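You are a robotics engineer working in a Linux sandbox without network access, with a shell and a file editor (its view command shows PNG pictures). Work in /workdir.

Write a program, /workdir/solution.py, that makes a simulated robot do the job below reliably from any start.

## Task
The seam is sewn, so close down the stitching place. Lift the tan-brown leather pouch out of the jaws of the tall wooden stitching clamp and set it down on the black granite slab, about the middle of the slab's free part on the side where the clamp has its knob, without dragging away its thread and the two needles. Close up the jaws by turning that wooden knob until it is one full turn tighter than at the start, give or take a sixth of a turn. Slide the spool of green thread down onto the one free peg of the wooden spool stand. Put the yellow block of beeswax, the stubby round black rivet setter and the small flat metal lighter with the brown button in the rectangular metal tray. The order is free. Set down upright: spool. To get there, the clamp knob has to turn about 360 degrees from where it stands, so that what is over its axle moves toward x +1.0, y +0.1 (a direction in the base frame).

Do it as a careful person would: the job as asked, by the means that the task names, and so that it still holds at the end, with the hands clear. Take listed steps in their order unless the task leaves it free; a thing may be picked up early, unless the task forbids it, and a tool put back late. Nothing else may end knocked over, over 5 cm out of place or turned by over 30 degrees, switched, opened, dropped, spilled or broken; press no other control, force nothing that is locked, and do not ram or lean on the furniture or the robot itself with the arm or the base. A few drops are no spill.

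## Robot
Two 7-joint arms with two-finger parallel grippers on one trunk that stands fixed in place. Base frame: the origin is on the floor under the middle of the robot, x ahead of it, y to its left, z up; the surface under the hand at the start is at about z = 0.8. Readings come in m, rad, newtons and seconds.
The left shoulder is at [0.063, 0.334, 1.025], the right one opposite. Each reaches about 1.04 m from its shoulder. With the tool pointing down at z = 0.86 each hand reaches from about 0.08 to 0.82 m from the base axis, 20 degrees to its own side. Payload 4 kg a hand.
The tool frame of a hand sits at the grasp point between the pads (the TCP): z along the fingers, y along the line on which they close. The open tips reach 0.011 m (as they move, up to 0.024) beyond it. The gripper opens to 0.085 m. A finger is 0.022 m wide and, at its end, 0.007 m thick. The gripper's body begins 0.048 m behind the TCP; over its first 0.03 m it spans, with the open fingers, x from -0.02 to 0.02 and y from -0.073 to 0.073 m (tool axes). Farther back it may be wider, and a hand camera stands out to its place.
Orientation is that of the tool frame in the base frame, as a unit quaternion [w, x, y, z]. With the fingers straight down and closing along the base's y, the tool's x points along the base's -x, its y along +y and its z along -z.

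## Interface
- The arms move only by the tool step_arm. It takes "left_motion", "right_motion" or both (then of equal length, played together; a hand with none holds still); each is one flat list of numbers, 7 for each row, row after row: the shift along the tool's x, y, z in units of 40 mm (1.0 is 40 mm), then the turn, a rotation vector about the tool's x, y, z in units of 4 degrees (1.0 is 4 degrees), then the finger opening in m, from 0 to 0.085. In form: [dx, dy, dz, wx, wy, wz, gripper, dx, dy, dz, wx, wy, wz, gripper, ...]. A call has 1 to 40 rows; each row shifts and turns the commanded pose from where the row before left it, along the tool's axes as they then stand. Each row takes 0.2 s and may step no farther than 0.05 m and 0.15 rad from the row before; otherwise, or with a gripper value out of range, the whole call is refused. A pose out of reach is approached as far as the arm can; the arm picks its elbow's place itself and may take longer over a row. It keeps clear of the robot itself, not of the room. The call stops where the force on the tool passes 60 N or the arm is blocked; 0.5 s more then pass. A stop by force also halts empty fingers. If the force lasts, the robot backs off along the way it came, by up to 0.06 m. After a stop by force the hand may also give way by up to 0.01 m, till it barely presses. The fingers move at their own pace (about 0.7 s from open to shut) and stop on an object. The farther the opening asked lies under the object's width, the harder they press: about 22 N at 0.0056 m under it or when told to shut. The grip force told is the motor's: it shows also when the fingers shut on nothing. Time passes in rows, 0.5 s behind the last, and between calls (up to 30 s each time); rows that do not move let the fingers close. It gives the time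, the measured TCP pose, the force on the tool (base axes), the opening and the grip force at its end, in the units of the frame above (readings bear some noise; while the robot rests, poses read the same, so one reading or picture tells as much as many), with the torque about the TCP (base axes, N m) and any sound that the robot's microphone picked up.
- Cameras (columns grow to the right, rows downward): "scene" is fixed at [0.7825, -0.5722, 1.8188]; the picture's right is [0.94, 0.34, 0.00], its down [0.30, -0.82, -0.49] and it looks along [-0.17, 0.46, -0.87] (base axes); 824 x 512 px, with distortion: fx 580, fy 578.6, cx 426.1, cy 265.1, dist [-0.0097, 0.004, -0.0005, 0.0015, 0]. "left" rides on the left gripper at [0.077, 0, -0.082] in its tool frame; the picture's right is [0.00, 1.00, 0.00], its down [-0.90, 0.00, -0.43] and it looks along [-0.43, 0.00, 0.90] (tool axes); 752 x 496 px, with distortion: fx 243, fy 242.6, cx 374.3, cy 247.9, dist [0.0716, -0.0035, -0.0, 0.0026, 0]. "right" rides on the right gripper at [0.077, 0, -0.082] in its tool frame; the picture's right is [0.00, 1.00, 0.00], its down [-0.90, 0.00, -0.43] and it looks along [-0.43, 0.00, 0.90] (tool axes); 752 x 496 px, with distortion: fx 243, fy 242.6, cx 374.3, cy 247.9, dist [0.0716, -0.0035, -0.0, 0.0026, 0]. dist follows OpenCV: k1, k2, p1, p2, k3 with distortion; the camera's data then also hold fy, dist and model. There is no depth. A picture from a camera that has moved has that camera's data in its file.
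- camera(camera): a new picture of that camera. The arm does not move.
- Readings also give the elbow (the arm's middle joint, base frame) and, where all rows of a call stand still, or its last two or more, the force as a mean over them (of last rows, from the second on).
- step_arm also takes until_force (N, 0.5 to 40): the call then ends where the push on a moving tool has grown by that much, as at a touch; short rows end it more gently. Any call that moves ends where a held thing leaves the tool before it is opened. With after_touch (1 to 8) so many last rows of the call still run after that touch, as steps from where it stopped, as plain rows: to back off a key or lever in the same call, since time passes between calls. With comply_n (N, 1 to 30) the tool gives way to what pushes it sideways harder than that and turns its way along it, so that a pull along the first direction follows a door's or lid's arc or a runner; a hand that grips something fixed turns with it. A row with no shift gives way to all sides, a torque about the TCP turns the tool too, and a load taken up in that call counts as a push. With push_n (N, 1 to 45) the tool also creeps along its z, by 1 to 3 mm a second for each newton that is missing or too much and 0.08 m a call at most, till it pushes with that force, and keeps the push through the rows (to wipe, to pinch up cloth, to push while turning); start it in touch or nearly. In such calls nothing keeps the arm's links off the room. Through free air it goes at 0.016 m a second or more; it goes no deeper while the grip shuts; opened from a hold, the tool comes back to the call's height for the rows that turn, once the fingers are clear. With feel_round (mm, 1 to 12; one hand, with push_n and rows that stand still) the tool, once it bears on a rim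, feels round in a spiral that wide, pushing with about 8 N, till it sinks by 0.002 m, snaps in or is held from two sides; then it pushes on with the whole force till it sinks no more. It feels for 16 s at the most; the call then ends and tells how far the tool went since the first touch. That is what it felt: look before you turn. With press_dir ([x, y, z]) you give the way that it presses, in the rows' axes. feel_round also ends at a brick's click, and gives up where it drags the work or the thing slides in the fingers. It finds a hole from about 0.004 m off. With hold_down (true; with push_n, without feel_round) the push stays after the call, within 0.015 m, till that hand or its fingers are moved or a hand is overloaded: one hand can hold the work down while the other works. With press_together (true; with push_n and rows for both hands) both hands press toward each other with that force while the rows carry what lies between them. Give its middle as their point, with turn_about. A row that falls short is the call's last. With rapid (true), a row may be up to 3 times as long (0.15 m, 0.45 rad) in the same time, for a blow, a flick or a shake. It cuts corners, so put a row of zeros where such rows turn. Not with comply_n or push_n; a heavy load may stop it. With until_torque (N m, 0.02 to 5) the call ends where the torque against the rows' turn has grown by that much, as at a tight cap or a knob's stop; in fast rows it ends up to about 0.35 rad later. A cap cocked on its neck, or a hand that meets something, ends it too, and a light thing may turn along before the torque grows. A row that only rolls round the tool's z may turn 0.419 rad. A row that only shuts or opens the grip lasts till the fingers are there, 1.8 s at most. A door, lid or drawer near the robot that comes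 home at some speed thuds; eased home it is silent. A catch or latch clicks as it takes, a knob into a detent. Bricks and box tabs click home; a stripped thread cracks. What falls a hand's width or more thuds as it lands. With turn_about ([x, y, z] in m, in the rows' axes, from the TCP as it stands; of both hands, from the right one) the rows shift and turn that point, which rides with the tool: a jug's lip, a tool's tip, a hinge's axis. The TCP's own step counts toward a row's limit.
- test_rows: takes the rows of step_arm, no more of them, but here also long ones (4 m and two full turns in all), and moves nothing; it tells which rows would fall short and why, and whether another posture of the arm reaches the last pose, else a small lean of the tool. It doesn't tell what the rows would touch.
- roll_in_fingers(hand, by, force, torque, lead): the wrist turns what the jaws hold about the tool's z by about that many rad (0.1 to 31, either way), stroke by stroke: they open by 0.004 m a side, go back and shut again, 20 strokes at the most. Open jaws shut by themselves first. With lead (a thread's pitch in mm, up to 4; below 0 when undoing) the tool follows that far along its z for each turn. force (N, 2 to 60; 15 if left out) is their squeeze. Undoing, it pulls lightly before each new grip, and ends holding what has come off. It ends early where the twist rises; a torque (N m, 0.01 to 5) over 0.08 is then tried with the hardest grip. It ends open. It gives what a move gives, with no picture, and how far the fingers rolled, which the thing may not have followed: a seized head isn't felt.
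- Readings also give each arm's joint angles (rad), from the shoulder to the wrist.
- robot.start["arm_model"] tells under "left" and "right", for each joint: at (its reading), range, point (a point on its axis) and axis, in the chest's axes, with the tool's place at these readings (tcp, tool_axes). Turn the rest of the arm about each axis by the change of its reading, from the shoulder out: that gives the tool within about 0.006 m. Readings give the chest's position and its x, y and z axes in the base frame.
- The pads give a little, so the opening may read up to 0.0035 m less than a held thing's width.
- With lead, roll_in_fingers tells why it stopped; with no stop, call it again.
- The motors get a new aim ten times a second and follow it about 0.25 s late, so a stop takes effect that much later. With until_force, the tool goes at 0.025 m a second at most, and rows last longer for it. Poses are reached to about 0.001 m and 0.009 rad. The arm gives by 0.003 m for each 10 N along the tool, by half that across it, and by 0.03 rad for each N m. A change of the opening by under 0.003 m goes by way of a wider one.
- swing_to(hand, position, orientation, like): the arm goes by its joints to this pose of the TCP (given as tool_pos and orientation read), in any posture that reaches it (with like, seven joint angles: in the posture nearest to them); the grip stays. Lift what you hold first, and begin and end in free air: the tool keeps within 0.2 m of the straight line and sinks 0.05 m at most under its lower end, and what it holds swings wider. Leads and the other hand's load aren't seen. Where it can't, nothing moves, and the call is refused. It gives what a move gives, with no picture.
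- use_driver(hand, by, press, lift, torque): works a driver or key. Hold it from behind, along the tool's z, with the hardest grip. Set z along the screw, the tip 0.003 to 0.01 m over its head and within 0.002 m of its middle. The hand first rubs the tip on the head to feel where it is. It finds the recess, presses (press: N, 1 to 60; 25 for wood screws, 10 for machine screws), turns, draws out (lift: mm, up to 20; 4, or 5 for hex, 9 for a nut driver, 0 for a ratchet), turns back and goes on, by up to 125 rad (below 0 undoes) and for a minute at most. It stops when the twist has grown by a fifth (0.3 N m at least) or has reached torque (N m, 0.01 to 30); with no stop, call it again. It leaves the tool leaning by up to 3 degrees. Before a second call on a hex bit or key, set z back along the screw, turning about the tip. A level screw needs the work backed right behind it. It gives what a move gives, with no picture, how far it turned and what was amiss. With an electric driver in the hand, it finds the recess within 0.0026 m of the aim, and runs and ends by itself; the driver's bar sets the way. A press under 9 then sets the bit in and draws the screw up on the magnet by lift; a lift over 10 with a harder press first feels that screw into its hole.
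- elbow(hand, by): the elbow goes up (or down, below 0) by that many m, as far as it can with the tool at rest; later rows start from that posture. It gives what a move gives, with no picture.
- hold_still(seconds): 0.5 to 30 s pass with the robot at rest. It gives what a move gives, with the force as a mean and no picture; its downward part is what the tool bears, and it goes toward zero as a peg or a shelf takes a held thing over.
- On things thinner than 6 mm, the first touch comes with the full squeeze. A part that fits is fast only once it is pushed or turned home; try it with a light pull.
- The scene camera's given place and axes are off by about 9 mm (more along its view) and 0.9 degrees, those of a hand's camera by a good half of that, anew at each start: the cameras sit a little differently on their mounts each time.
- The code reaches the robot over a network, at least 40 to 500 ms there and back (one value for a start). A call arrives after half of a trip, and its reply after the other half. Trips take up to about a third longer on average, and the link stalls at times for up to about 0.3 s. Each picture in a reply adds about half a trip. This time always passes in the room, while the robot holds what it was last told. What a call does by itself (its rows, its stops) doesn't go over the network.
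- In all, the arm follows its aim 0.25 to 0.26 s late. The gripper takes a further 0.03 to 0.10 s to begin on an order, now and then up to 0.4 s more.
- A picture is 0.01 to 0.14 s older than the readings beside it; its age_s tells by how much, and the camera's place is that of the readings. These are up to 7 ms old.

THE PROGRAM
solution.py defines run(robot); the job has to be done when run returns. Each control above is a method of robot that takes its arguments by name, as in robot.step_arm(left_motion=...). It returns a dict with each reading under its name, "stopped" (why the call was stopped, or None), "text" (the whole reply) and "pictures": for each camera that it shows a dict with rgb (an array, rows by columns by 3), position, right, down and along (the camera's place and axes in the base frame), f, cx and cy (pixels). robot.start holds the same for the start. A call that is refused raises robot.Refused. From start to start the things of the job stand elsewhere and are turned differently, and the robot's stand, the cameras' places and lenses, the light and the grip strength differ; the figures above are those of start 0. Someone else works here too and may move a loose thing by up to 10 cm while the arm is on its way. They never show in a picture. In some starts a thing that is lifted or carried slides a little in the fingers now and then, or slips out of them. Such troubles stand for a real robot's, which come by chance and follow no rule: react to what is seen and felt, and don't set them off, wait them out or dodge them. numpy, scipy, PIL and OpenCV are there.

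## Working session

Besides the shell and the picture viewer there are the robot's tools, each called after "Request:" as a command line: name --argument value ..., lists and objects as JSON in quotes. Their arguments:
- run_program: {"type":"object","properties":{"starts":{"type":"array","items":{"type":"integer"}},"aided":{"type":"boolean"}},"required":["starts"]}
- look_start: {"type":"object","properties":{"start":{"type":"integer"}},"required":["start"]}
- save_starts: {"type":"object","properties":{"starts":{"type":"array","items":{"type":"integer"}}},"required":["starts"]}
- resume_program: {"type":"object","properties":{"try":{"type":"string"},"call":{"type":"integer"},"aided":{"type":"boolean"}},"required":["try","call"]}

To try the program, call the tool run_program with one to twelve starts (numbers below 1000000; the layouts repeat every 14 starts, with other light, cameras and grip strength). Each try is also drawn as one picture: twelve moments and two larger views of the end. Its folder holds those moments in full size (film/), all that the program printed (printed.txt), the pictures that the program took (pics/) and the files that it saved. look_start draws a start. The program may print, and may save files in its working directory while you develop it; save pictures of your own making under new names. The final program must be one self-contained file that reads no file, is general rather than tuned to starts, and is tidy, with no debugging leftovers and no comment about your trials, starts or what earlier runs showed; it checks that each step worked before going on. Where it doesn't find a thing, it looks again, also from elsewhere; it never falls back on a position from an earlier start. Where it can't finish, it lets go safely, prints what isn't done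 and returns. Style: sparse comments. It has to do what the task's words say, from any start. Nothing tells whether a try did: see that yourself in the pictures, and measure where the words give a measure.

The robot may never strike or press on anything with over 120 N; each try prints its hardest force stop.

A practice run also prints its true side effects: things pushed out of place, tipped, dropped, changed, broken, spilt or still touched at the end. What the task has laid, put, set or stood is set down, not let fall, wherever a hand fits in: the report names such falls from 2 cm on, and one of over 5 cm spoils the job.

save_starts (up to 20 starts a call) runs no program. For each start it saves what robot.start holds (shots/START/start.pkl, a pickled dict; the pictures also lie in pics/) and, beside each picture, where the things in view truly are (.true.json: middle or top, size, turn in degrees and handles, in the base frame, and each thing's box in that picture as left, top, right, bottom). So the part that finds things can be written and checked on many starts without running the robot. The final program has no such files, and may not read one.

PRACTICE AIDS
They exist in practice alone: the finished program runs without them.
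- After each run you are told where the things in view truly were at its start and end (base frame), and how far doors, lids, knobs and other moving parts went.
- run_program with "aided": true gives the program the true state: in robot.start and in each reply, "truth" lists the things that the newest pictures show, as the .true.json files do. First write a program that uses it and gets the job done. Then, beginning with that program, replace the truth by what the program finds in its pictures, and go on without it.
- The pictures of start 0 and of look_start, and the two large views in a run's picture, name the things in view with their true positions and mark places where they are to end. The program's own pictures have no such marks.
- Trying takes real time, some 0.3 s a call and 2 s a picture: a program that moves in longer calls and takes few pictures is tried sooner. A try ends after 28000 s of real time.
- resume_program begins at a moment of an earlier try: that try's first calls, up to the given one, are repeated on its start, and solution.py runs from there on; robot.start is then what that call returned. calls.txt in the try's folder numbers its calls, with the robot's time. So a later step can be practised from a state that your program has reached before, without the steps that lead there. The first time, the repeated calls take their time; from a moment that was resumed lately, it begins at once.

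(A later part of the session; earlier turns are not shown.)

View /workdir/tmp/a.png

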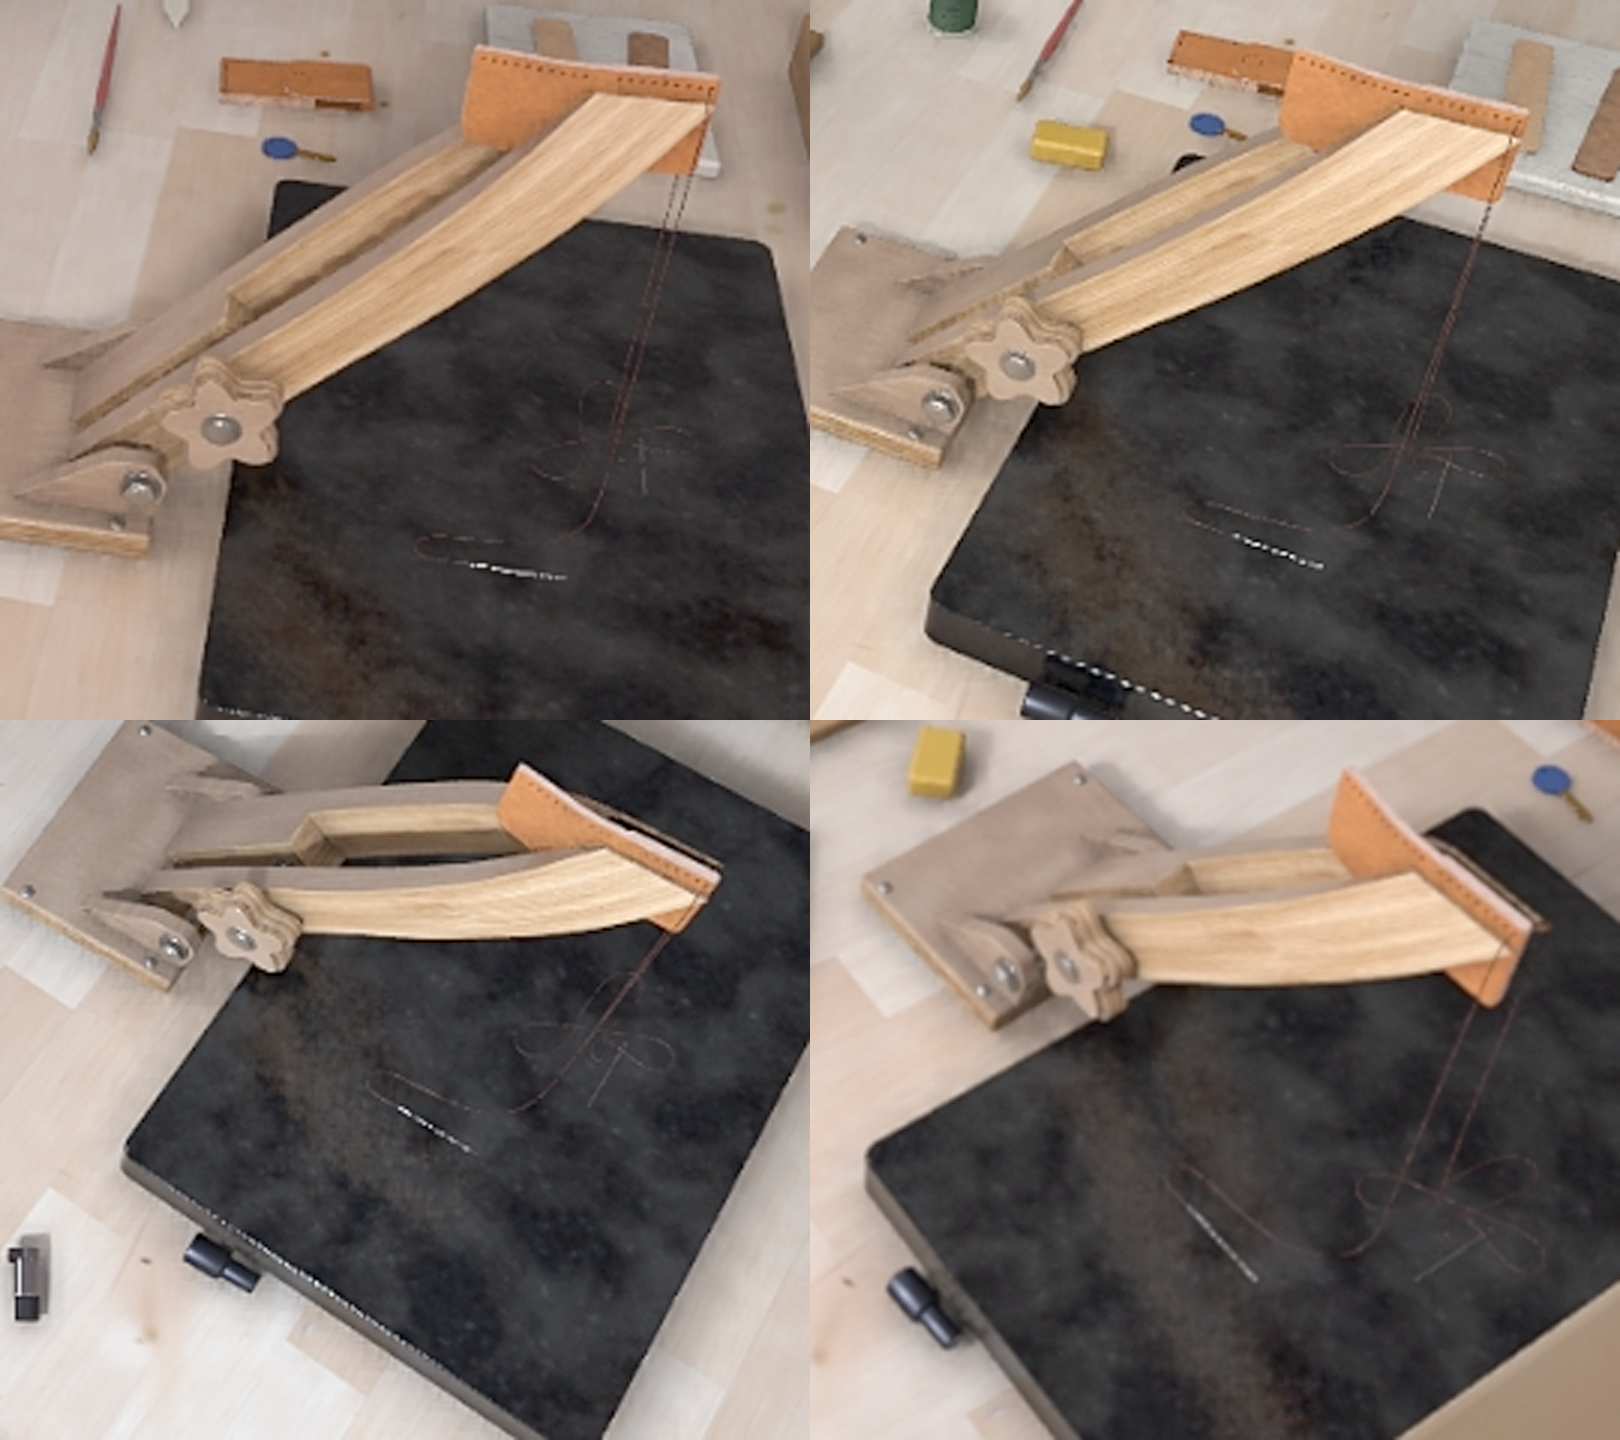

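```bash
cd /workdir; mkdir -p src; cat > src/x_base.py <<'E'
import numpy as np, cv2, pickle
from scipy.spatial.transform import Rotation as Rot
np.set_printoptions(precision=4, suppress=True, linewidth=160)
UP = np.array([0., 0., 1.])
def unit(v):
    v = np.asarray(v, float); return v / np.linalg.norm(v)
def rot(v):
    return cv2.Rodrigues(np.asarray(v, float))[0]
def rotvec(R):
    return Rot.from_matrix(R).as_rotvec()
def frame(z, x):
    z = unit(z); x = unit(np.asarray(x, float) - np.dot(x, z) * z)
    return np.column_stack([x, np.cross(z, x), z])
def heading(a):
    return np.array([np.cos(a), np.sin(a), 0.])
class Chain:
    def __init__(s, m, cp, ca):
        C = np.array(ca).T; c = np.array(cp)
        s.at = np.array(m['at']); s.lo, s.hi = np.array(m['range']).T
        s.pt = np.array(m['point']) @ C.T + c; s.ax = np.array(m['axis']) @ C.T
        s.ax /= np.linalg.norm(s.ax, axis=1)[:, None]
        s.tcp = C @ m['tcp'] + c; s.R = C @ np.array(m['tool_axes']).T
    def fk(s, q):
        R = np.eye(3); t = np.zeros(3); P = np.empty((7, 3)); A = np.empty((7, 3))
        for i in range(7):
            P[i] = R @ s.pt[i] + t; A[i] = R @ s.ax[i]
            R = R @ rot(s.ax[i] * (q[i] - s.at[i])); t = P[i] - R @ s.pt[i]
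        return R @ s.tcp + t, R @ s.R, P, A
    def ik(s, p, R, q, n=60, margin=0.08):
        q = np.array(q, float)
        for _ in range(n):
            p0, R0, P, A = s.fk(q)
            e = np.r_[p - p0, 0.3 * cv2.Rodrigues(R @ R0.T)[0].ravel()]
            if np.linalg.norm(e) < 5e-4: return q
            J = np.vstack([np.cross(A, p0 - P).T, 0.3 * A.T])
            d = J.T @ np.linalg.solve(J @ J.T + 4e-4 * np.eye(6), e)
            q = np.clip(q + d * min(1, 0.4 / np.abs(d).max()), s.lo + margin, s.hi - margin)
        return None
class Arm:
    def __init__(s, robot, side):
        s.robot, s.side = robot, side
        st = robot.start
        s.take(st); s.grip = min(0.085, s.width)
    def take(s, r):
        k = s.side + '_'; s.r = r
        s.p = np.array(r[k + 'tool_pos']); w, x, y, z = r[k + 'orientation']
        s.R = Rot.from_quat([x, y, z, w]).as_matrix()
        s.q = np.array(r[k + 'joint angles']); s.width = r[k + 'width']; s.f = np.array(r[k + 'force']); s.m = np.array(r[k + 'moment'])
        return r
    def rows(s, poses, step=0.04, turn=0.12):
        p0, R0 = s.p, s.R; out = []
        for p, R in poses:
            w = rotvec(R0.T @ R); n = int(max(1, np.ceil(np.linalg.norm(p - p0) / step), np.ceil(np.linalg.norm(w) / turn)))
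            for i in range(n):
                Ri = R0 @ rot(w * i / n)
                out.append(np.r_[Ri.T @ (p - p0) / n / 0.04, w / n / np.radians(4), s.grip])
            p0, R0 = p, R
        return np.array(out)
    def path(s, poses, step=0.04, turn=0.12, **k):
        rows = s.rows(poses, step, turn)
        for i in range(0, len(rows), 40):
            r = s.take(s.robot.step_arm(**{s.side + '_motion': rows[i:i + 40].ravel().tolist()}, **k))
            if r['stopped']: print('STOP', r['stopped']); break
        return r
    def move(s, p, R=None, **k):
        return s.path([(np.array(p, float), s.R if R is None else R)], **k)
    def fingers(s, w):
        s.grip = w
        return s.take(s.robot.step_arm(**{s.side + '_motion': [0, 0, 0, 0, 0, 0, w]}))
    def swing(s, p, R, like=None):
        x, y, z, w = Rot.from_matrix(R).as_quat()
        k = {} if like is None else dict(like=[float(a) for a in like])
        return s.take(s.robot.swing_to(hand=s.side, position=[float(a) for a in p], orientation=[w, x, y, z], **k))
    def show(s, t=''):
        print(t, 'p', s.p, 'q', s.q.round(2), 'w', s.width, 'f', s.f, 'm', s.m, 't', s.r['clock'])
def truth(robot):
    return robot.start['truth']
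E
cat > src/e1.py <<'E'
def run(robot):
    print(robot.start['truth'].__class__)
    K = np.array([0.66, -0.047, 0.88])
    a = Arm(robot, 'right'); l = Arm(robot, 'left')
    r = l.move([0.3, 0.45, 1.17]); l.show('left'); print(r.keys()); print(r['text']); print(r['pictures'].keys())
    def look(n, p, R, swing=False):
        if swing: r = a.swing(p, R); print(r['text'])
        else: r = a.move(p, R)
        a.show(n); print('   err', a.p - p, rotvec(a.R.T @ R))
        r = robot.camera(camera='right'); return r
    r = look('high', [0.45, -0.25, 1.15], frame([0.3, 0, -1], [1, 0, 0]), True)
    print(r.keys(), r['text'])
    look('setter', K + [0.07, -0.19, 0.02], frame([0.3, 0, -1], [1, 0, 0]))
    robot.camera(camera='scene')
    look('setter2', K + [0.04, -0.166, 0.0], frame([0.6, 0, -1], [1, 0, 0]))
    look('knob', K + [0.0, -0.1, 0.06], frame([0.3, 1, -0.8], [0, 0, 1]))
    look('knob2', K + [0.0, -0.06, 0.02], frame([0.3, 1, -0.4], [0, 0, 1]))
    robot.camera(camera='scene')
    look('pouch', K + [0.11, -0.04, 0.17], frame([0.5, 1, -0.3], [0, 0, 1]))
    look('pouch2', K + [0.05, -0.02, 0.24], frame([1, 0.1, -0.5], [0, 0, 1]))
    look('pouch3', K + [0.06, 0.04, 0.23], frame([1, 0.06, -0.5], [0, 0, 1]))
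    look('pouch4', K + [0.12, 0.044, 0.25], frame([1, 0.06, -1], [0, 0, 1]))
    robot.camera(camera='scene')
E
cat src/x_base.py src/e1.py > solution.py
```

```text
(no output)
```

Request:
run_program --starts '[3]' --aided true

```text
start 3: the program ran to its end; ended at 37 s after 22 calls; force stops 0; side effects: none; picture: runs/002_start3/film.png
truly, at the start (base frame, m): unstitched key pouch middle [0.805, -0.003, 1.06], turned -87.0 degrees; granite slab east end top [0.86, -0.125, 0.83], turned -90.0 degrees; clamp knob middle [0.66, -0.047, 0.88], turned to 0.0 degrees (shut -660.0, open 1800.0); thread spool middle [0.437, 0.114, 0.823], turned -169.0 degrees; sixth spool peg top [0.35, -0.05, 0.814], turned -90.0 degrees; beeswax block middle [0.419, 0.22, 0.809], turned -94.0 degrees; scrap tray top [0.291, -0.201, 0.804], turned -48.0 degrees; rivet setter middle [0.755, -0.213, 0.81], turned -85.0 degrees; scrap tray middle [0.291, -0.201, 0.815], turned -48.0 degrees; mini lighter middle [0.478, -0.027, 0.806], turned 169.0 degrees; thread spool middle [0.35, 0.13, 0.837], turned -50.0 degrees; thread spool middle [0.35, 0.07, 0.837], turned -30.0 degrees; thread spool middle [0.35, 0.19, 0.837], turned -70.0 degrees; thread spool middle [0.35, 0.01, 0.837], turned -10.0 degrees; thread spool middle [0.35, 0.25, 0.837], turned -90.0 degrees; spool stand middle [0.35, 0.1, 0.831], turned -90.0 degrees
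truly, at the end (base frame, m): unstitched key pouch middle [0.805, -0.003, 1.06], turned -87.0 degrees; granite slab east end top [0.86, -0.125, 0.83], turned -90.0 degrees; clamp knob middle [0.66, -0.047, 0.88], turned to 0.0 degrees (shut -660.0, open 1800.0); thread spool middle [0.437, 0.114, 0.823], turned -169.0 degrees; sixth spool peg top [0.35, -0.05, 0.814], turned -90.0 degrees; beeswax block middle [0.419, 0.22, 0.809], turned -94.0 degrees; scrap tray top [0.291, -0.201, 0.804], turned -48.0 degrees; rivet setter middle [0.755, -0.213, 0.81], turned -85.0 degrees; scrap tray middle [0.291, -0.201, 0.815], turned -48.0 degrees; mini lighter middle [0.478, -0.027, 0.806], turned 169.0 degrees; moving jaw middle [0.709, -0.028, 0.935], slid to 0.0 (shut -0.006, open 0.015); waxed thread middle [0.852, 0.011, 0.895]; harness needle middle [0.814, -0.074, 0.83], turned 2.0 degrees; granite slab middle [0.819, 0.031, 0.815], turned -89.0 degrees; thread spool middle [0.35, 0.25, 0.837], turned -90.0 degrees; thread spool middle [0.35, 0.19, 0.837], turned -70.0 degrees
truly, parts that move: clamp knob turns from -660 (shut) to 1800 (open) degrees: 0 at the start, 0 to 0 on the way, 0 at the end; lighter button slides from 0 (shut) to 3 (open) mm: -0 at the start, -0 to -0 on the way, -0 at the end; moving jaw slides from -6 (shut) to 15 (open) mm: 0 at the start, 0 to 0 on the way, 0 at the end
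ol_pos: [0.3017, 0.4509, 1.1744]
left_orientation: [0.0, 0.0, 1.0, 0.0]
left_force: [-1.0, -0.4, -0.5]
left_moment: [0.0, -0.04, 0.0]
left_width: 0.0853
left_grasp_force: 0.1
left_joint angles: [1.164, -0.436, 1.004, 1.564, 0.375, 1.806, 3.028]
left_elbow: [-0.0015, 0.4936, 1.4093]
right_tool_pos: [0.4499, -0.2499, 1.15]
right_orientation: [0.0, 0.99, 0.002, 0.144]
right_force: [0.6, 0.8, -0.1]
right_moment: [0.0, -0.02, -0.02]
right_width: 0.0852
right_grasp_force: 0.1
right_joint angles: [-1.656, -0.424, -1.281, 1.55, -0.508, 1.435, 0.347]
right_elbow: [0.0653, -0.1514, 1.4064]
chest position: [0.0, 0.0002, 1.0249]
chest axes: [[1.0, 0.0, 0.0], [0.0, 1.0, 0.0], [0.0, 0.0, 1.0]]
high p [ 0.4499 -0.2499  1.15  ] q [-1.66 -0.42 -1.28  1.55 -0.51  1.44  0.35] w 0.0852 f [ 0.6  0.8 -0.1] m [ 0.   -0.02 -0.02] t 10.7
   err [-0.0001  0.0001  0.    ] [-0.0006  0.0026  0.004 ]
dict_keys(['stopped', 'text', 'taken', 'truth', 'pictures']) taken
setter p [ 0.7272 -0.2399  0.8985] q [-2.55 -1.02 -2.    1.17 -1.02  1.18  0.44] w 0.0852 f [0.1 0.3 0. ] m [0.01 0.02 0.01] t 14.4
   err [-0.0028 -0.0029 -0.0015] [ 0.0028  0.0046 -0.0056]
setter2 p [ 0.7032 -0.2119  0.8818] q [-2.35 -0.93 -2.04  1.6  -1.28  0.73  0.75] w 0.0852 f [0.3 0.7 0. ] m [0.   0.01 0.01] t 17.3
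   err [0.0032 0.0011 0.0018] [-0.0063 -0.0044  0.0003]
knob p [ 0.6601 -0.1475  0.9394] q [-2.87 -0.88 -2.39  1.49 -1.5   1.49  2.19] w 0.0852 f [-0.4 -0.2 -0.1] m [-0.04 -0.03 -0.01] t 21.5
   err [ 0.0001 -0.0005 -0.0006] [-0.0004  0.002  -0.0014]
knob2 p [ 0.6597 -0.107   0.9011] q [-2.89 -1.06 -2.44  1.58 -1.82  1.67  2.44] w 0.0852 f [-0.5  0.4 -0.4] m [ 0.   -0.02 -0.06] t 23.7
   err [-0.0003  0.      0.0011] [0.0009 0.0015 0.003 ]
pouch p [ 0.7697 -0.0869  1.0494] q [-2.86 -0.96 -2.38  1.29 -1.98  1.53  2.  ] w 0.0852 f [-0.2  1.   0.6] m [-0.02 -0.01  0.02] t 27.1
   err [-0.0003  0.0001 -0.0006] [-0.0043 -0.004  -0.0024]
pouch2 p [ 0.7099 -0.0661  1.1201] q [-2.23 -0.47 -2.56  1.66 -1.86 -0.14  1.51] w 0.0852 f [ 0.7  0.8 -1.2] m [-0.04 -0.03 -0.04] t 30.7
   err [-0.0001  0.0009  0.0001] [ 0.008  -0.0028 -0.0004]
pouch3 p [ 0.7225 -0.0074  1.1098] q [-2.25 -0.56 -2.7   1.5  -2.   -0.32  1.6 ] w 0.0852 f [0.2 1.4 1.2] m [-0.03  0.04  0.02] t 32.6
   err [ 0.0025 -0.0004 -0.0002] [-0.0003 -0.0003  0.0034]
pouch4 p [0.7786 0.0002 1.1315] q [-2.58 -0.72 -3.05  0.82 -2.82 -0.9   2.59] w 0.0852 f [ 0.1 -0.3 -0.2] m [-0.03  0.03  0.  ] t 35.3
   err [-0.0014  0.0032  0.0015] [-0.0057  0.0021  0.0005]
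```

```bash
cd /workdir; ls runs/ runs/002_start3 runs/002_start3/pics | head -120 | tr '\n' ' '; head -c 1500 runs/002_start3/printed.txt; cat runs/002_start3/calls.txt | cut -c1-150
```

```text
runs/: 002_start3  runs/002_start3: calls.txt film film.png pics printed.txt solution.py  runs/002_start3/pics: 000_left.json 000_left.png 000_right.json 000_right.png 000_scene.json 000_scene.png 004_right.json 004_right.png 006_right.json 006_right.png 007_scene.json 007_scene.png 009_right.json 009_right.png 012_right.json 012_right.png 014_right.json 014_right.png 015_scene.json 015_scene.png 017_right.json 017_right.png 020_right.json 020_right.png 022_right.json 022_right.png 024_right.json 024_right.png 025_scene.json 025_scene.png <class 'list'>
left p [0.3018 0.451  1.1742] q [ 1.17 -0.44  1.01  1.56  0.37  1.81  3.03] w 0.0853 f [-0.4 -0.2  0.7] m [0.05 0.01 0.04] t 3.1
dict_keys(['stopped', 'text', 'clock', 'left_tool_pos', 'left_orientation', 'left_force', 'left_moment', 'left_width', 'left_grasp_force', 'left_joint angles', 'left_elbow', 'right_tool_pos', 'right_orientation', 'right_force', 'right_moment', 'right_width', 'right_grasp_force', 'right_joint angles', 'right_elbow', "left joints allow a turn about the tool's z of", 'chest position', 'chest axes', 'truth', 'pictures'])
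clock: 3.1
left_tool_pos: [0.3018, 0.451, 1.1742]
left_orientation: [0.0, 0.001, 1.0, -0.003]
left_force: [-0.4, -0.2, 0.7]
left_moment: [0.05, 0.01, 0.04]
left_width: 0.0853
left_grasp_force: 0.0
left_joint angles: [1.169, -0.44, 1.009, 1.564, 0.374, 1.806, 3.028]
left_elbow: [0.0005, 0.4963, 1.4099]
right_tool_pos: [0.3399, -0.1619, 1.1711]
right_orientation: [0.001, 0.0, 1.0, 0.0]
right_force: [-0.9, -0.2, -0.2]
right_moment: [0.02, 0.03, -0.05]
right_width: 0.0852
right_grasp_force: 0.1
right_joint angles: [0.297, 0.042, -0.257, 1.419, 0.012, 1.682, 2.59]
right_elbow: [0.076, -0.3312, 1.4421]
left joints allow a turn about the tool's z of: [0.524, -6.283]
chest position: [0.0, 0.0001, 1.0249]
chest axes: [[1.0, 0.0, 0.0], [0.0, 1.0, 0.0001], [0.0, -0.0001, 1.0]]
dict_keys([])
clock: 10.7
left_tool_pos: [0.3017, 0.4509, 1.1744]
left_orientation: [0.0, 0.0, 1.0, 0.0]
left_force: [-1.0, -0.4, -0.5]
left_moment: [0.0, -0.1 3.1 s step_arm
2 10.7 s swing_to
3 11.1 s camera
4 14.4 s step_arm
5 14.8 s camera
6 15.5 s camera
7 17.3 s step_arm
8 17.7 s camera
9 21.5 s step_arm
10 21.9 s camera
11 23.7 s step_arm
12 24.1 s camera
13 24.8 s camera
14 27.1 s step_arm
15 27.5 s camera
16 30.7 s step_arm
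17 31.1 s camera
18 32.6 s step_arm
19 33.0 s camera
20 35.3 s step_arm
21 35.8 s camera
22 36.4 s camera
```

```bash
cd /workdir; cat > tmp/mont.py <<'E'
import sys,cv2,numpy as np,os
# mont.py out cols scale gamma files...
out,cols,sc,g=sys.argv[1],int(sys.argv[2]),float(sys.argv[3]),float(sys.argv[4])
ims=[]
for f in sys.argv[5:]:
    crop=None
    if '@' in f: f,c=f.split('@'); crop=list(map(int,c.split(',')))
    im=cv2.imread(f)
    if crop: im=im[crop[1]:crop[3],crop[0]:crop[2]]
    im=cv2.resize(im,None,fx=sc,fy=sc,interpolation=cv2.INTER_CUBIC if sc>1 else cv2.INTER_AREA)
    im=(255*(im/255)**g).astype(np.uint8)
    cv2.putText(im,os.path.basename(f)[:-4],(4,14),0,0.45,(0,255,255),1); ims.append(im)
h=max(i.shape[0] for i in ims); w=max(i.shape[1] for i in ims)
ims=[cv2.copyMakeBorder(i,0,h-i.shape[0],0,w-i.shape[1],0) for i in ims]
while len(ims)%cols: ims.append(ims[0]*0)
cv2.imwrite(out,np.vstack([np.hstack(ims[i:i+cols]) for i in range(0,len(ims),cols)]))
E
P=runs/002_start3/pics; python3 tmp/mont.py tmp/a.png 2 1 0.7 $P/004_right.png $P/006_right.png $P/009_right.png $P/012_right.png $P/014_right.png $P/015_scene.png;  python3 tmp/mont.py tmp/b.png 2 1 0.7 $P/017_right.png $P/020_right.png $P/022_right.png $P/024_right.png $P/007_scene.png $P/025_scene.png
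```

```text
(no output)
```

View /workdir/tmp/a.png

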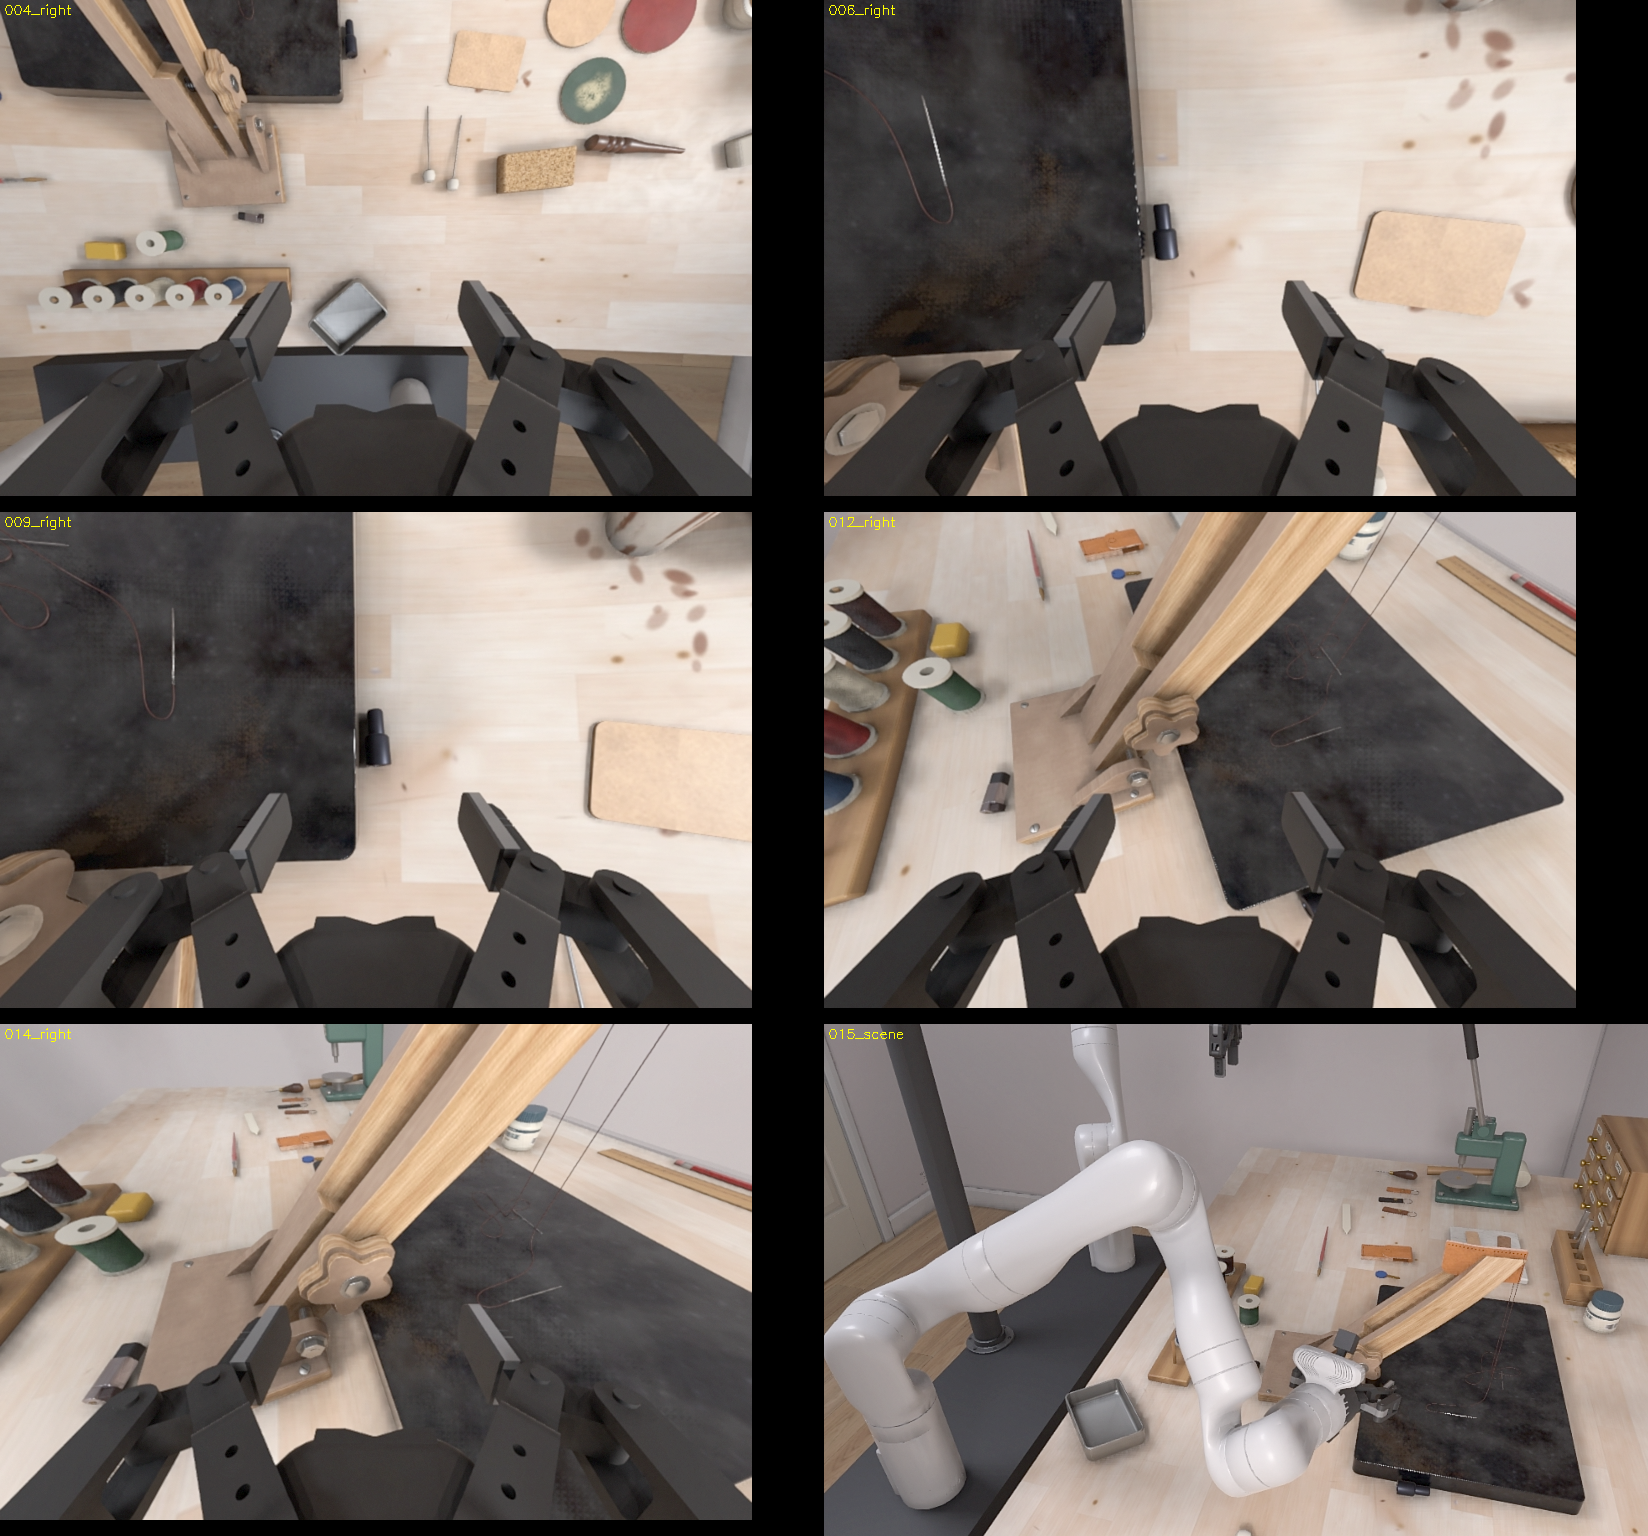

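View /workdir/tmp/b.png

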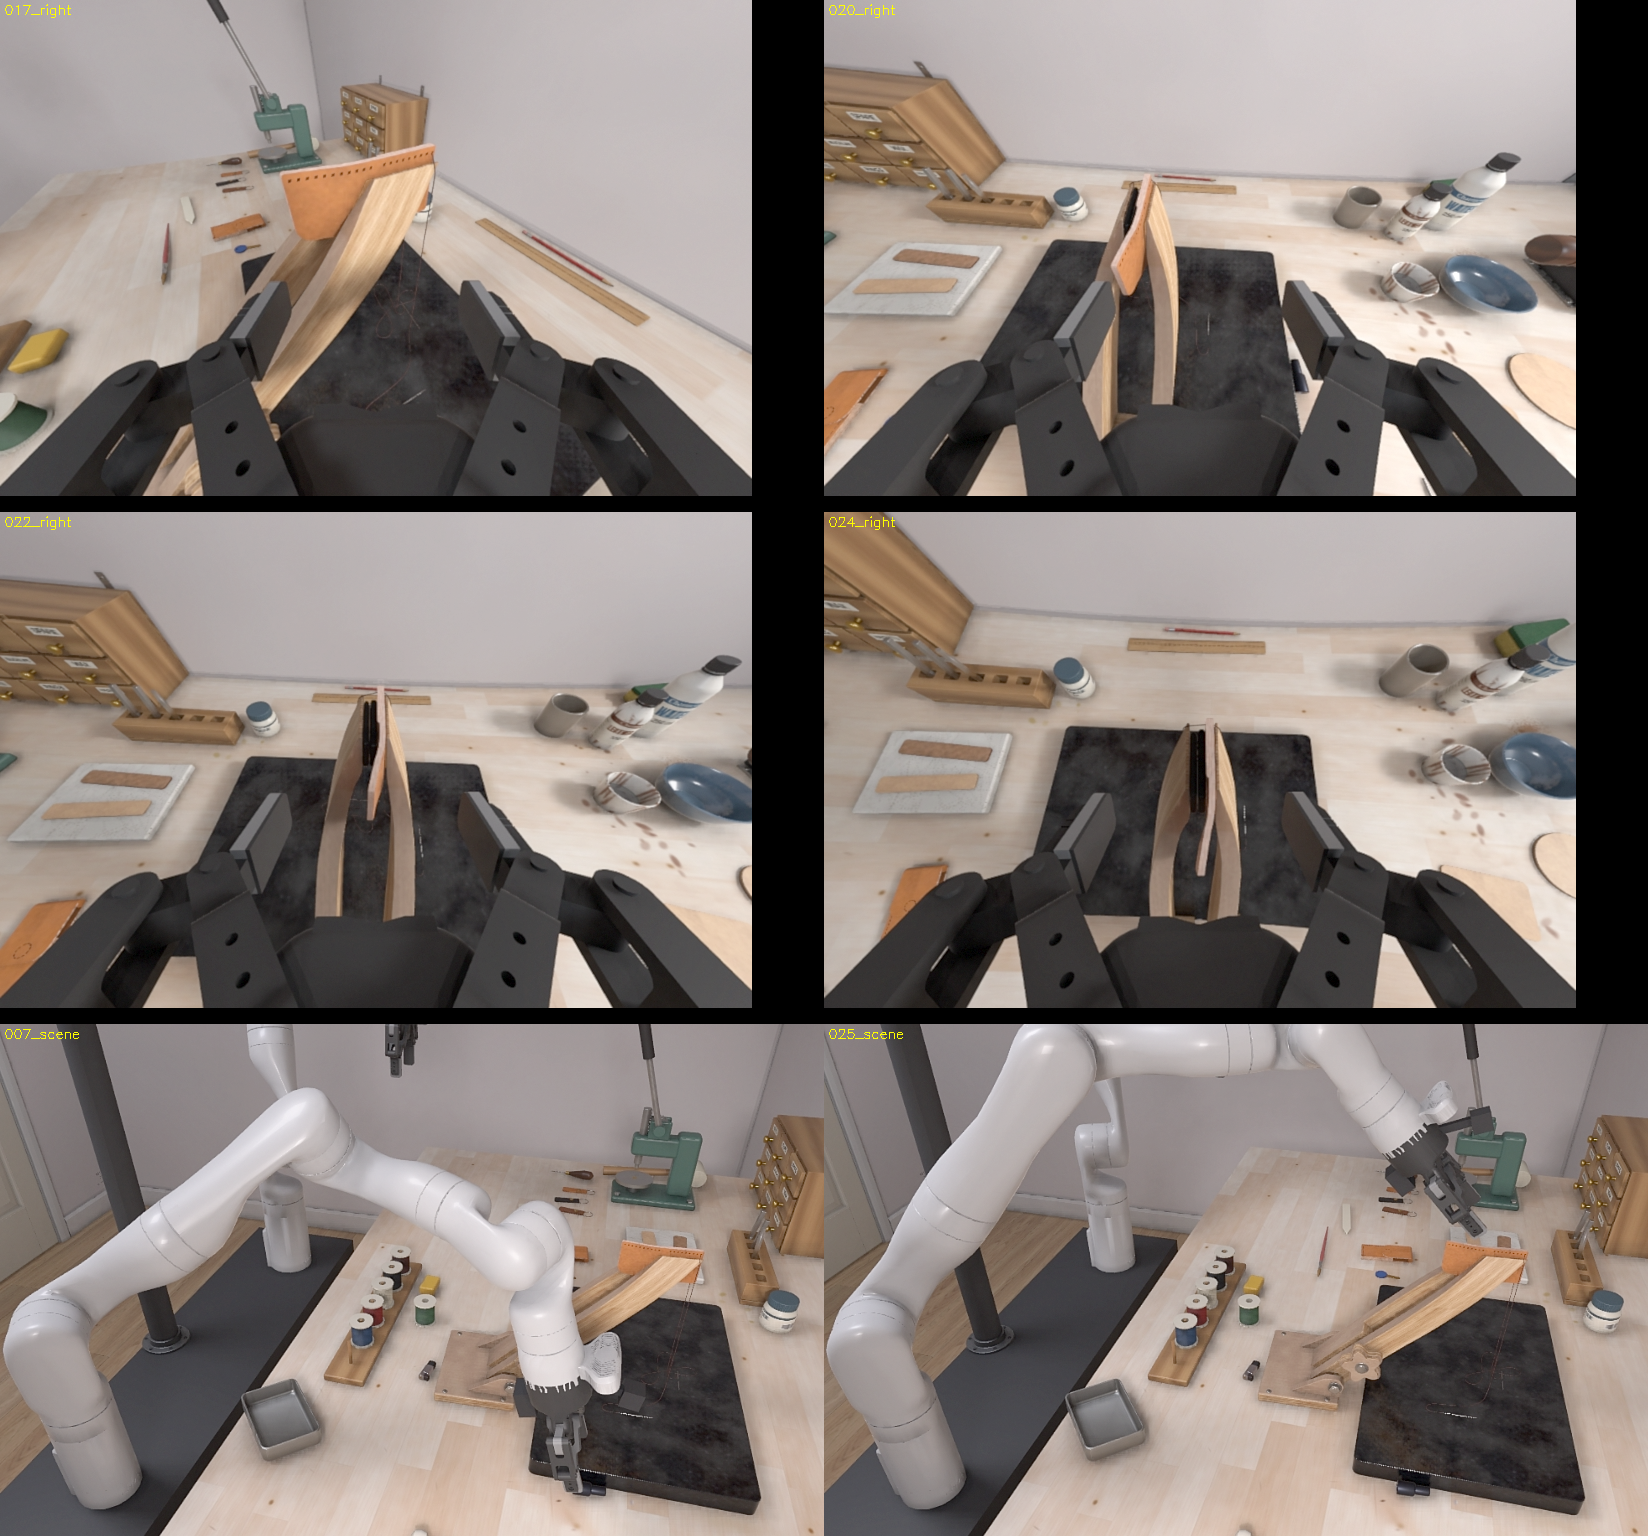

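```bash
cd /workdir; cat > src/x_vis.py <<'E'
import json
from scipy.optimize import least_squares
class View:
    def __init__(s, d, fix=None):
        s.rgb = d['rgb']; s.raw_p = np.array(d['position'], float)
        M = np.column_stack([d['right'], d['down'], d['along']]); U, _, V = np.linalg.svd(M); s.raw_R = U @ V
        s.K = np.array([[d['f'], 0, d['cx']], [0, d.get('fy', d['f']), d['cy']], [0, 0, 1.]]); s.dist = np.array(d.get('dist', [0]*5), float)
        s.correct(np.zeros(6) if fix is None else fix)
    def correct(s, fix):
        s.p = s.raw_p + s.raw_R @ fix[:3]; s.R = s.raw_R @ rot(fix[3:6])
    def project(s, X):
        c = (np.asarray(X, float) - s.p) @ s.R; z = np.maximum(c[..., 2], 1e-3)
        x, y = np.clip(c[..., 0] / z, -2.5, 2.5), np.clip(c[..., 1] / z, -2.5, 2.5); r = x * x + y * y; k1, k2, p1, p2, k3 = s.dist
        g = 1 + r * (k1 + r * (k2 + r * k3))
        u = x * g + 2 * p1 * x * y + p2 * (r + 2 * x * x); v = y * g + p1 * (r + 2 * y * y) + 2 * p2 * x * y
        return np.stack([s.K[0, 0] * u + s.K[0, 2], s.K[1, 1] * v + s.K[1, 2]], -1)
    def local(s, uv):
        n = cv2.undistortPointsIter(np.asarray(uv, float).reshape(-1, 1, 2), s.K, s.dist, None, None, (3, 30, 1e-6)).reshape(-1, 2)
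        d = np.c_[n, np.ones(len(n))]; return d / np.linalg.norm(d, axis=1)[:, None]
    def rays(s, uv): return s.local(uv) @ s.R.T
    def hit(s, uv, o, n=UP):
        d = s.rays(uv); o = np.array([0, 0, o]) if np.isscalar(o) else np.array(o)
        return s.p + d * (((o - s.p) @ n) / (d @ n))[:, None]
def load(f, fix=None):
    d = json.load(open(f[:-4] + '.json')); d['rgb'] = cv2.imread(f)[..., ::-1].copy(); return View(d, fix)
def gripmask():
    m = np.full((496, 752), 255, np.uint8)
    cv2.fillPoly(m, [np.array([(0,440),(100,345),(190,330),(255,262),(310,262),(310,385),(440,385),(440,262),(495,262),(565,330),(650,345),(752,440),(752,496),(0,496)])], 0); return m
def calib(views, verbose=True):
    sift = cv2.SIFT_create(2500, contrastThreshold=0.012, enable_precise_upscale=True); F = []
    for v in views:
        k, d = sift.detectAndCompute(cv2.cvtColor(v.rgb, cv2.COLOR_RGB2GRAY), gripmask()); F.append((v.local([a.pt for a in k]), d))
    I, J, A, B = [], [], [], []
    for i in range(len(views)):
        for j in range(i):
            if np.linalg.norm(views[i].p - views[j].p) < 0.03: continue
            m = [a for a, b in cv2.BFMatcher().knnMatch(F[i][1], F[j][1], k=2) if a.distance < 0.75 * b.distance]
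            for a in m: I.append(i); J.append(j); A.append(F[i][0][a.queryIdx]); B.append(F[j][0][a.trainIdx])
    I, J, A, B = map(np.array, (I, J, A, B))
    def geo(x):
        for v in views: v.correct(x)
        P = np.array([v.p for v in views]); R = np.array([v.R for v in views])
        a = np.einsum('nij,nj->ni', R[I], A); b = np.einsum('nij,nj->ni', R[J], B); t = P[J] - P[I]
        n = np.cross(a, b); nn = (n * n).sum(1) + 1e-9
        s = (np.cross(t, b) * n).sum(1) / nn; u = (np.cross(t, a) * n).sum(1) / nn
        return (t * n).sum(1) / np.sqrt(nn) / np.hypot(s, u) * 243, P[I] + a * s[:, None], np.minimum(s, u)
    x = np.zeros(6)
    for gate in (15, 4, 1.5):
        e, X, s = geo(x); ok = (abs(e) < gate) & (s > 0.08) & (X[:, 2] > 0.7) & (X[:, 2] < 1.15)
        r = least_squares(lambda x: np.r_[geo(x)[0][ok], x / 0.03], x, loss='cauchy', f_scale=gate / 5, x_scale=0.01); x = r.x
    e, X, s = geo(x)
    if verbose:
        z = X[ok, 2]; z = z[abs(z - 0.8) < 0.012]
        print(len(e), ok.sum(), 'mad', np.median(abs(e[ok])).round(3), 'fix', x, 'table', np.median(z).round(4), len(z), 'sd', np.sqrt(np.diag(np.linalg.inv(r.jac.T @ r.jac))) * 0.3)
    return x
E
cat > tmp/t.py <<'E'
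exec(open('src/x_base.py').read()); exec(open('src/x_vis.py').read())
import glob
fs=sorted(glob.glob('runs/002_start3/pics/*right.png'))
V=[load(f) for f in fs]
x=calib(V)
calib(V[:4]); calib(V[4:]); calib(V[::2])
for v in V: v.correct(x)
D={f.split('/')[-1][:3]:v for f,v in zip(fs,V)}
def ortho(v,o,ex,ey,w,h,res):
    g=np.array(o)+np.arange(-w,w,res)[None,:,None]*np.array(ex)+np.arange(h,-h,-res)[:,None,None]*np.array(ey)
    uv=v.project(g).astype(np.float32); im=cv2.remap(v.rgb,uv[...,0],uv[...,1],cv2.INTER_CUBIC)
    im=(255*(im/255)**0.7).astype(np.uint8)
    for k in np.arange(-10,11)*0.01:
        for l in np.arange(-10,11)*0.01:
            cv2.circle(im,(int(round((w+k)/res)),int(round((h+l)/res))),3 if k==0 and l==0 else 1,(0,0,255),-1)
    return im[:500,:640]
a=np.radians(3.4); ex=heading(a); ey=heading(a+np.pi/2)
P=np.array([0.805,-0.003,1.06]); K=np.array([0.66,-0.047,0.88])
ims=[ortho(D['017'],P-ey*0.004,ex,UP,0.08,0.0625,0.00025),ortho(D['024'],P+UP*0.026,ex,ey,0.08,0.0625,0.00025),ortho(D['014'],K-ey*0.013,ex,UP,0.048,0.0375,0.00015),ortho(D['009'],[0.755,-0.213,0.81],[1,0,0],[0,1,0],0.048,0.0375,0.00015),
 ortho(D['004'],K,ex,ey,0.096,0.075,0.0003),ortho(D['012'],K-ey*0.013,ex,UP,0.048,0.0375,0.00015)]
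cv2.imwrite('tmp/a.png',np.vstack([np.hstack(ims[:2]),np.hstack(ims[2:4]),np.hstack(ims[4:])])[...,::-1])
E
python3 tmp/t.py
```

```text
1866 842 mad 0.126 fix [ 0.001   0.0045 -0.007  -0.01    0.001   0.0069] table 0.8026 384 sd [0.0003 0.0003 0.0002 0.0006 0.0005 0.0004]
207 127 mad 0.093 fix [-0.0003  0.0043 -0.0063 -0.0114  0.0029  0.0062] table 0.8025 112 sd [0.0009 0.0008 0.0007 0.001  0.0014 0.0016]
1041 682 mad 0.112 fix [ 0.0032  0.0046 -0.0072 -0.0084  0.0008  0.0079] table 0.8031 248 sd [0.0013 0.0007 0.0004 0.0014 0.0013 0.0007]
242 29 mad 0.093 fix [-0.0001  0.0049 -0.006  -0.0111  0.0033  0.0075] table 0.8019 21 sd [0.0015 0.0007 0.001  0.0018 0.0039 0.0021]
```

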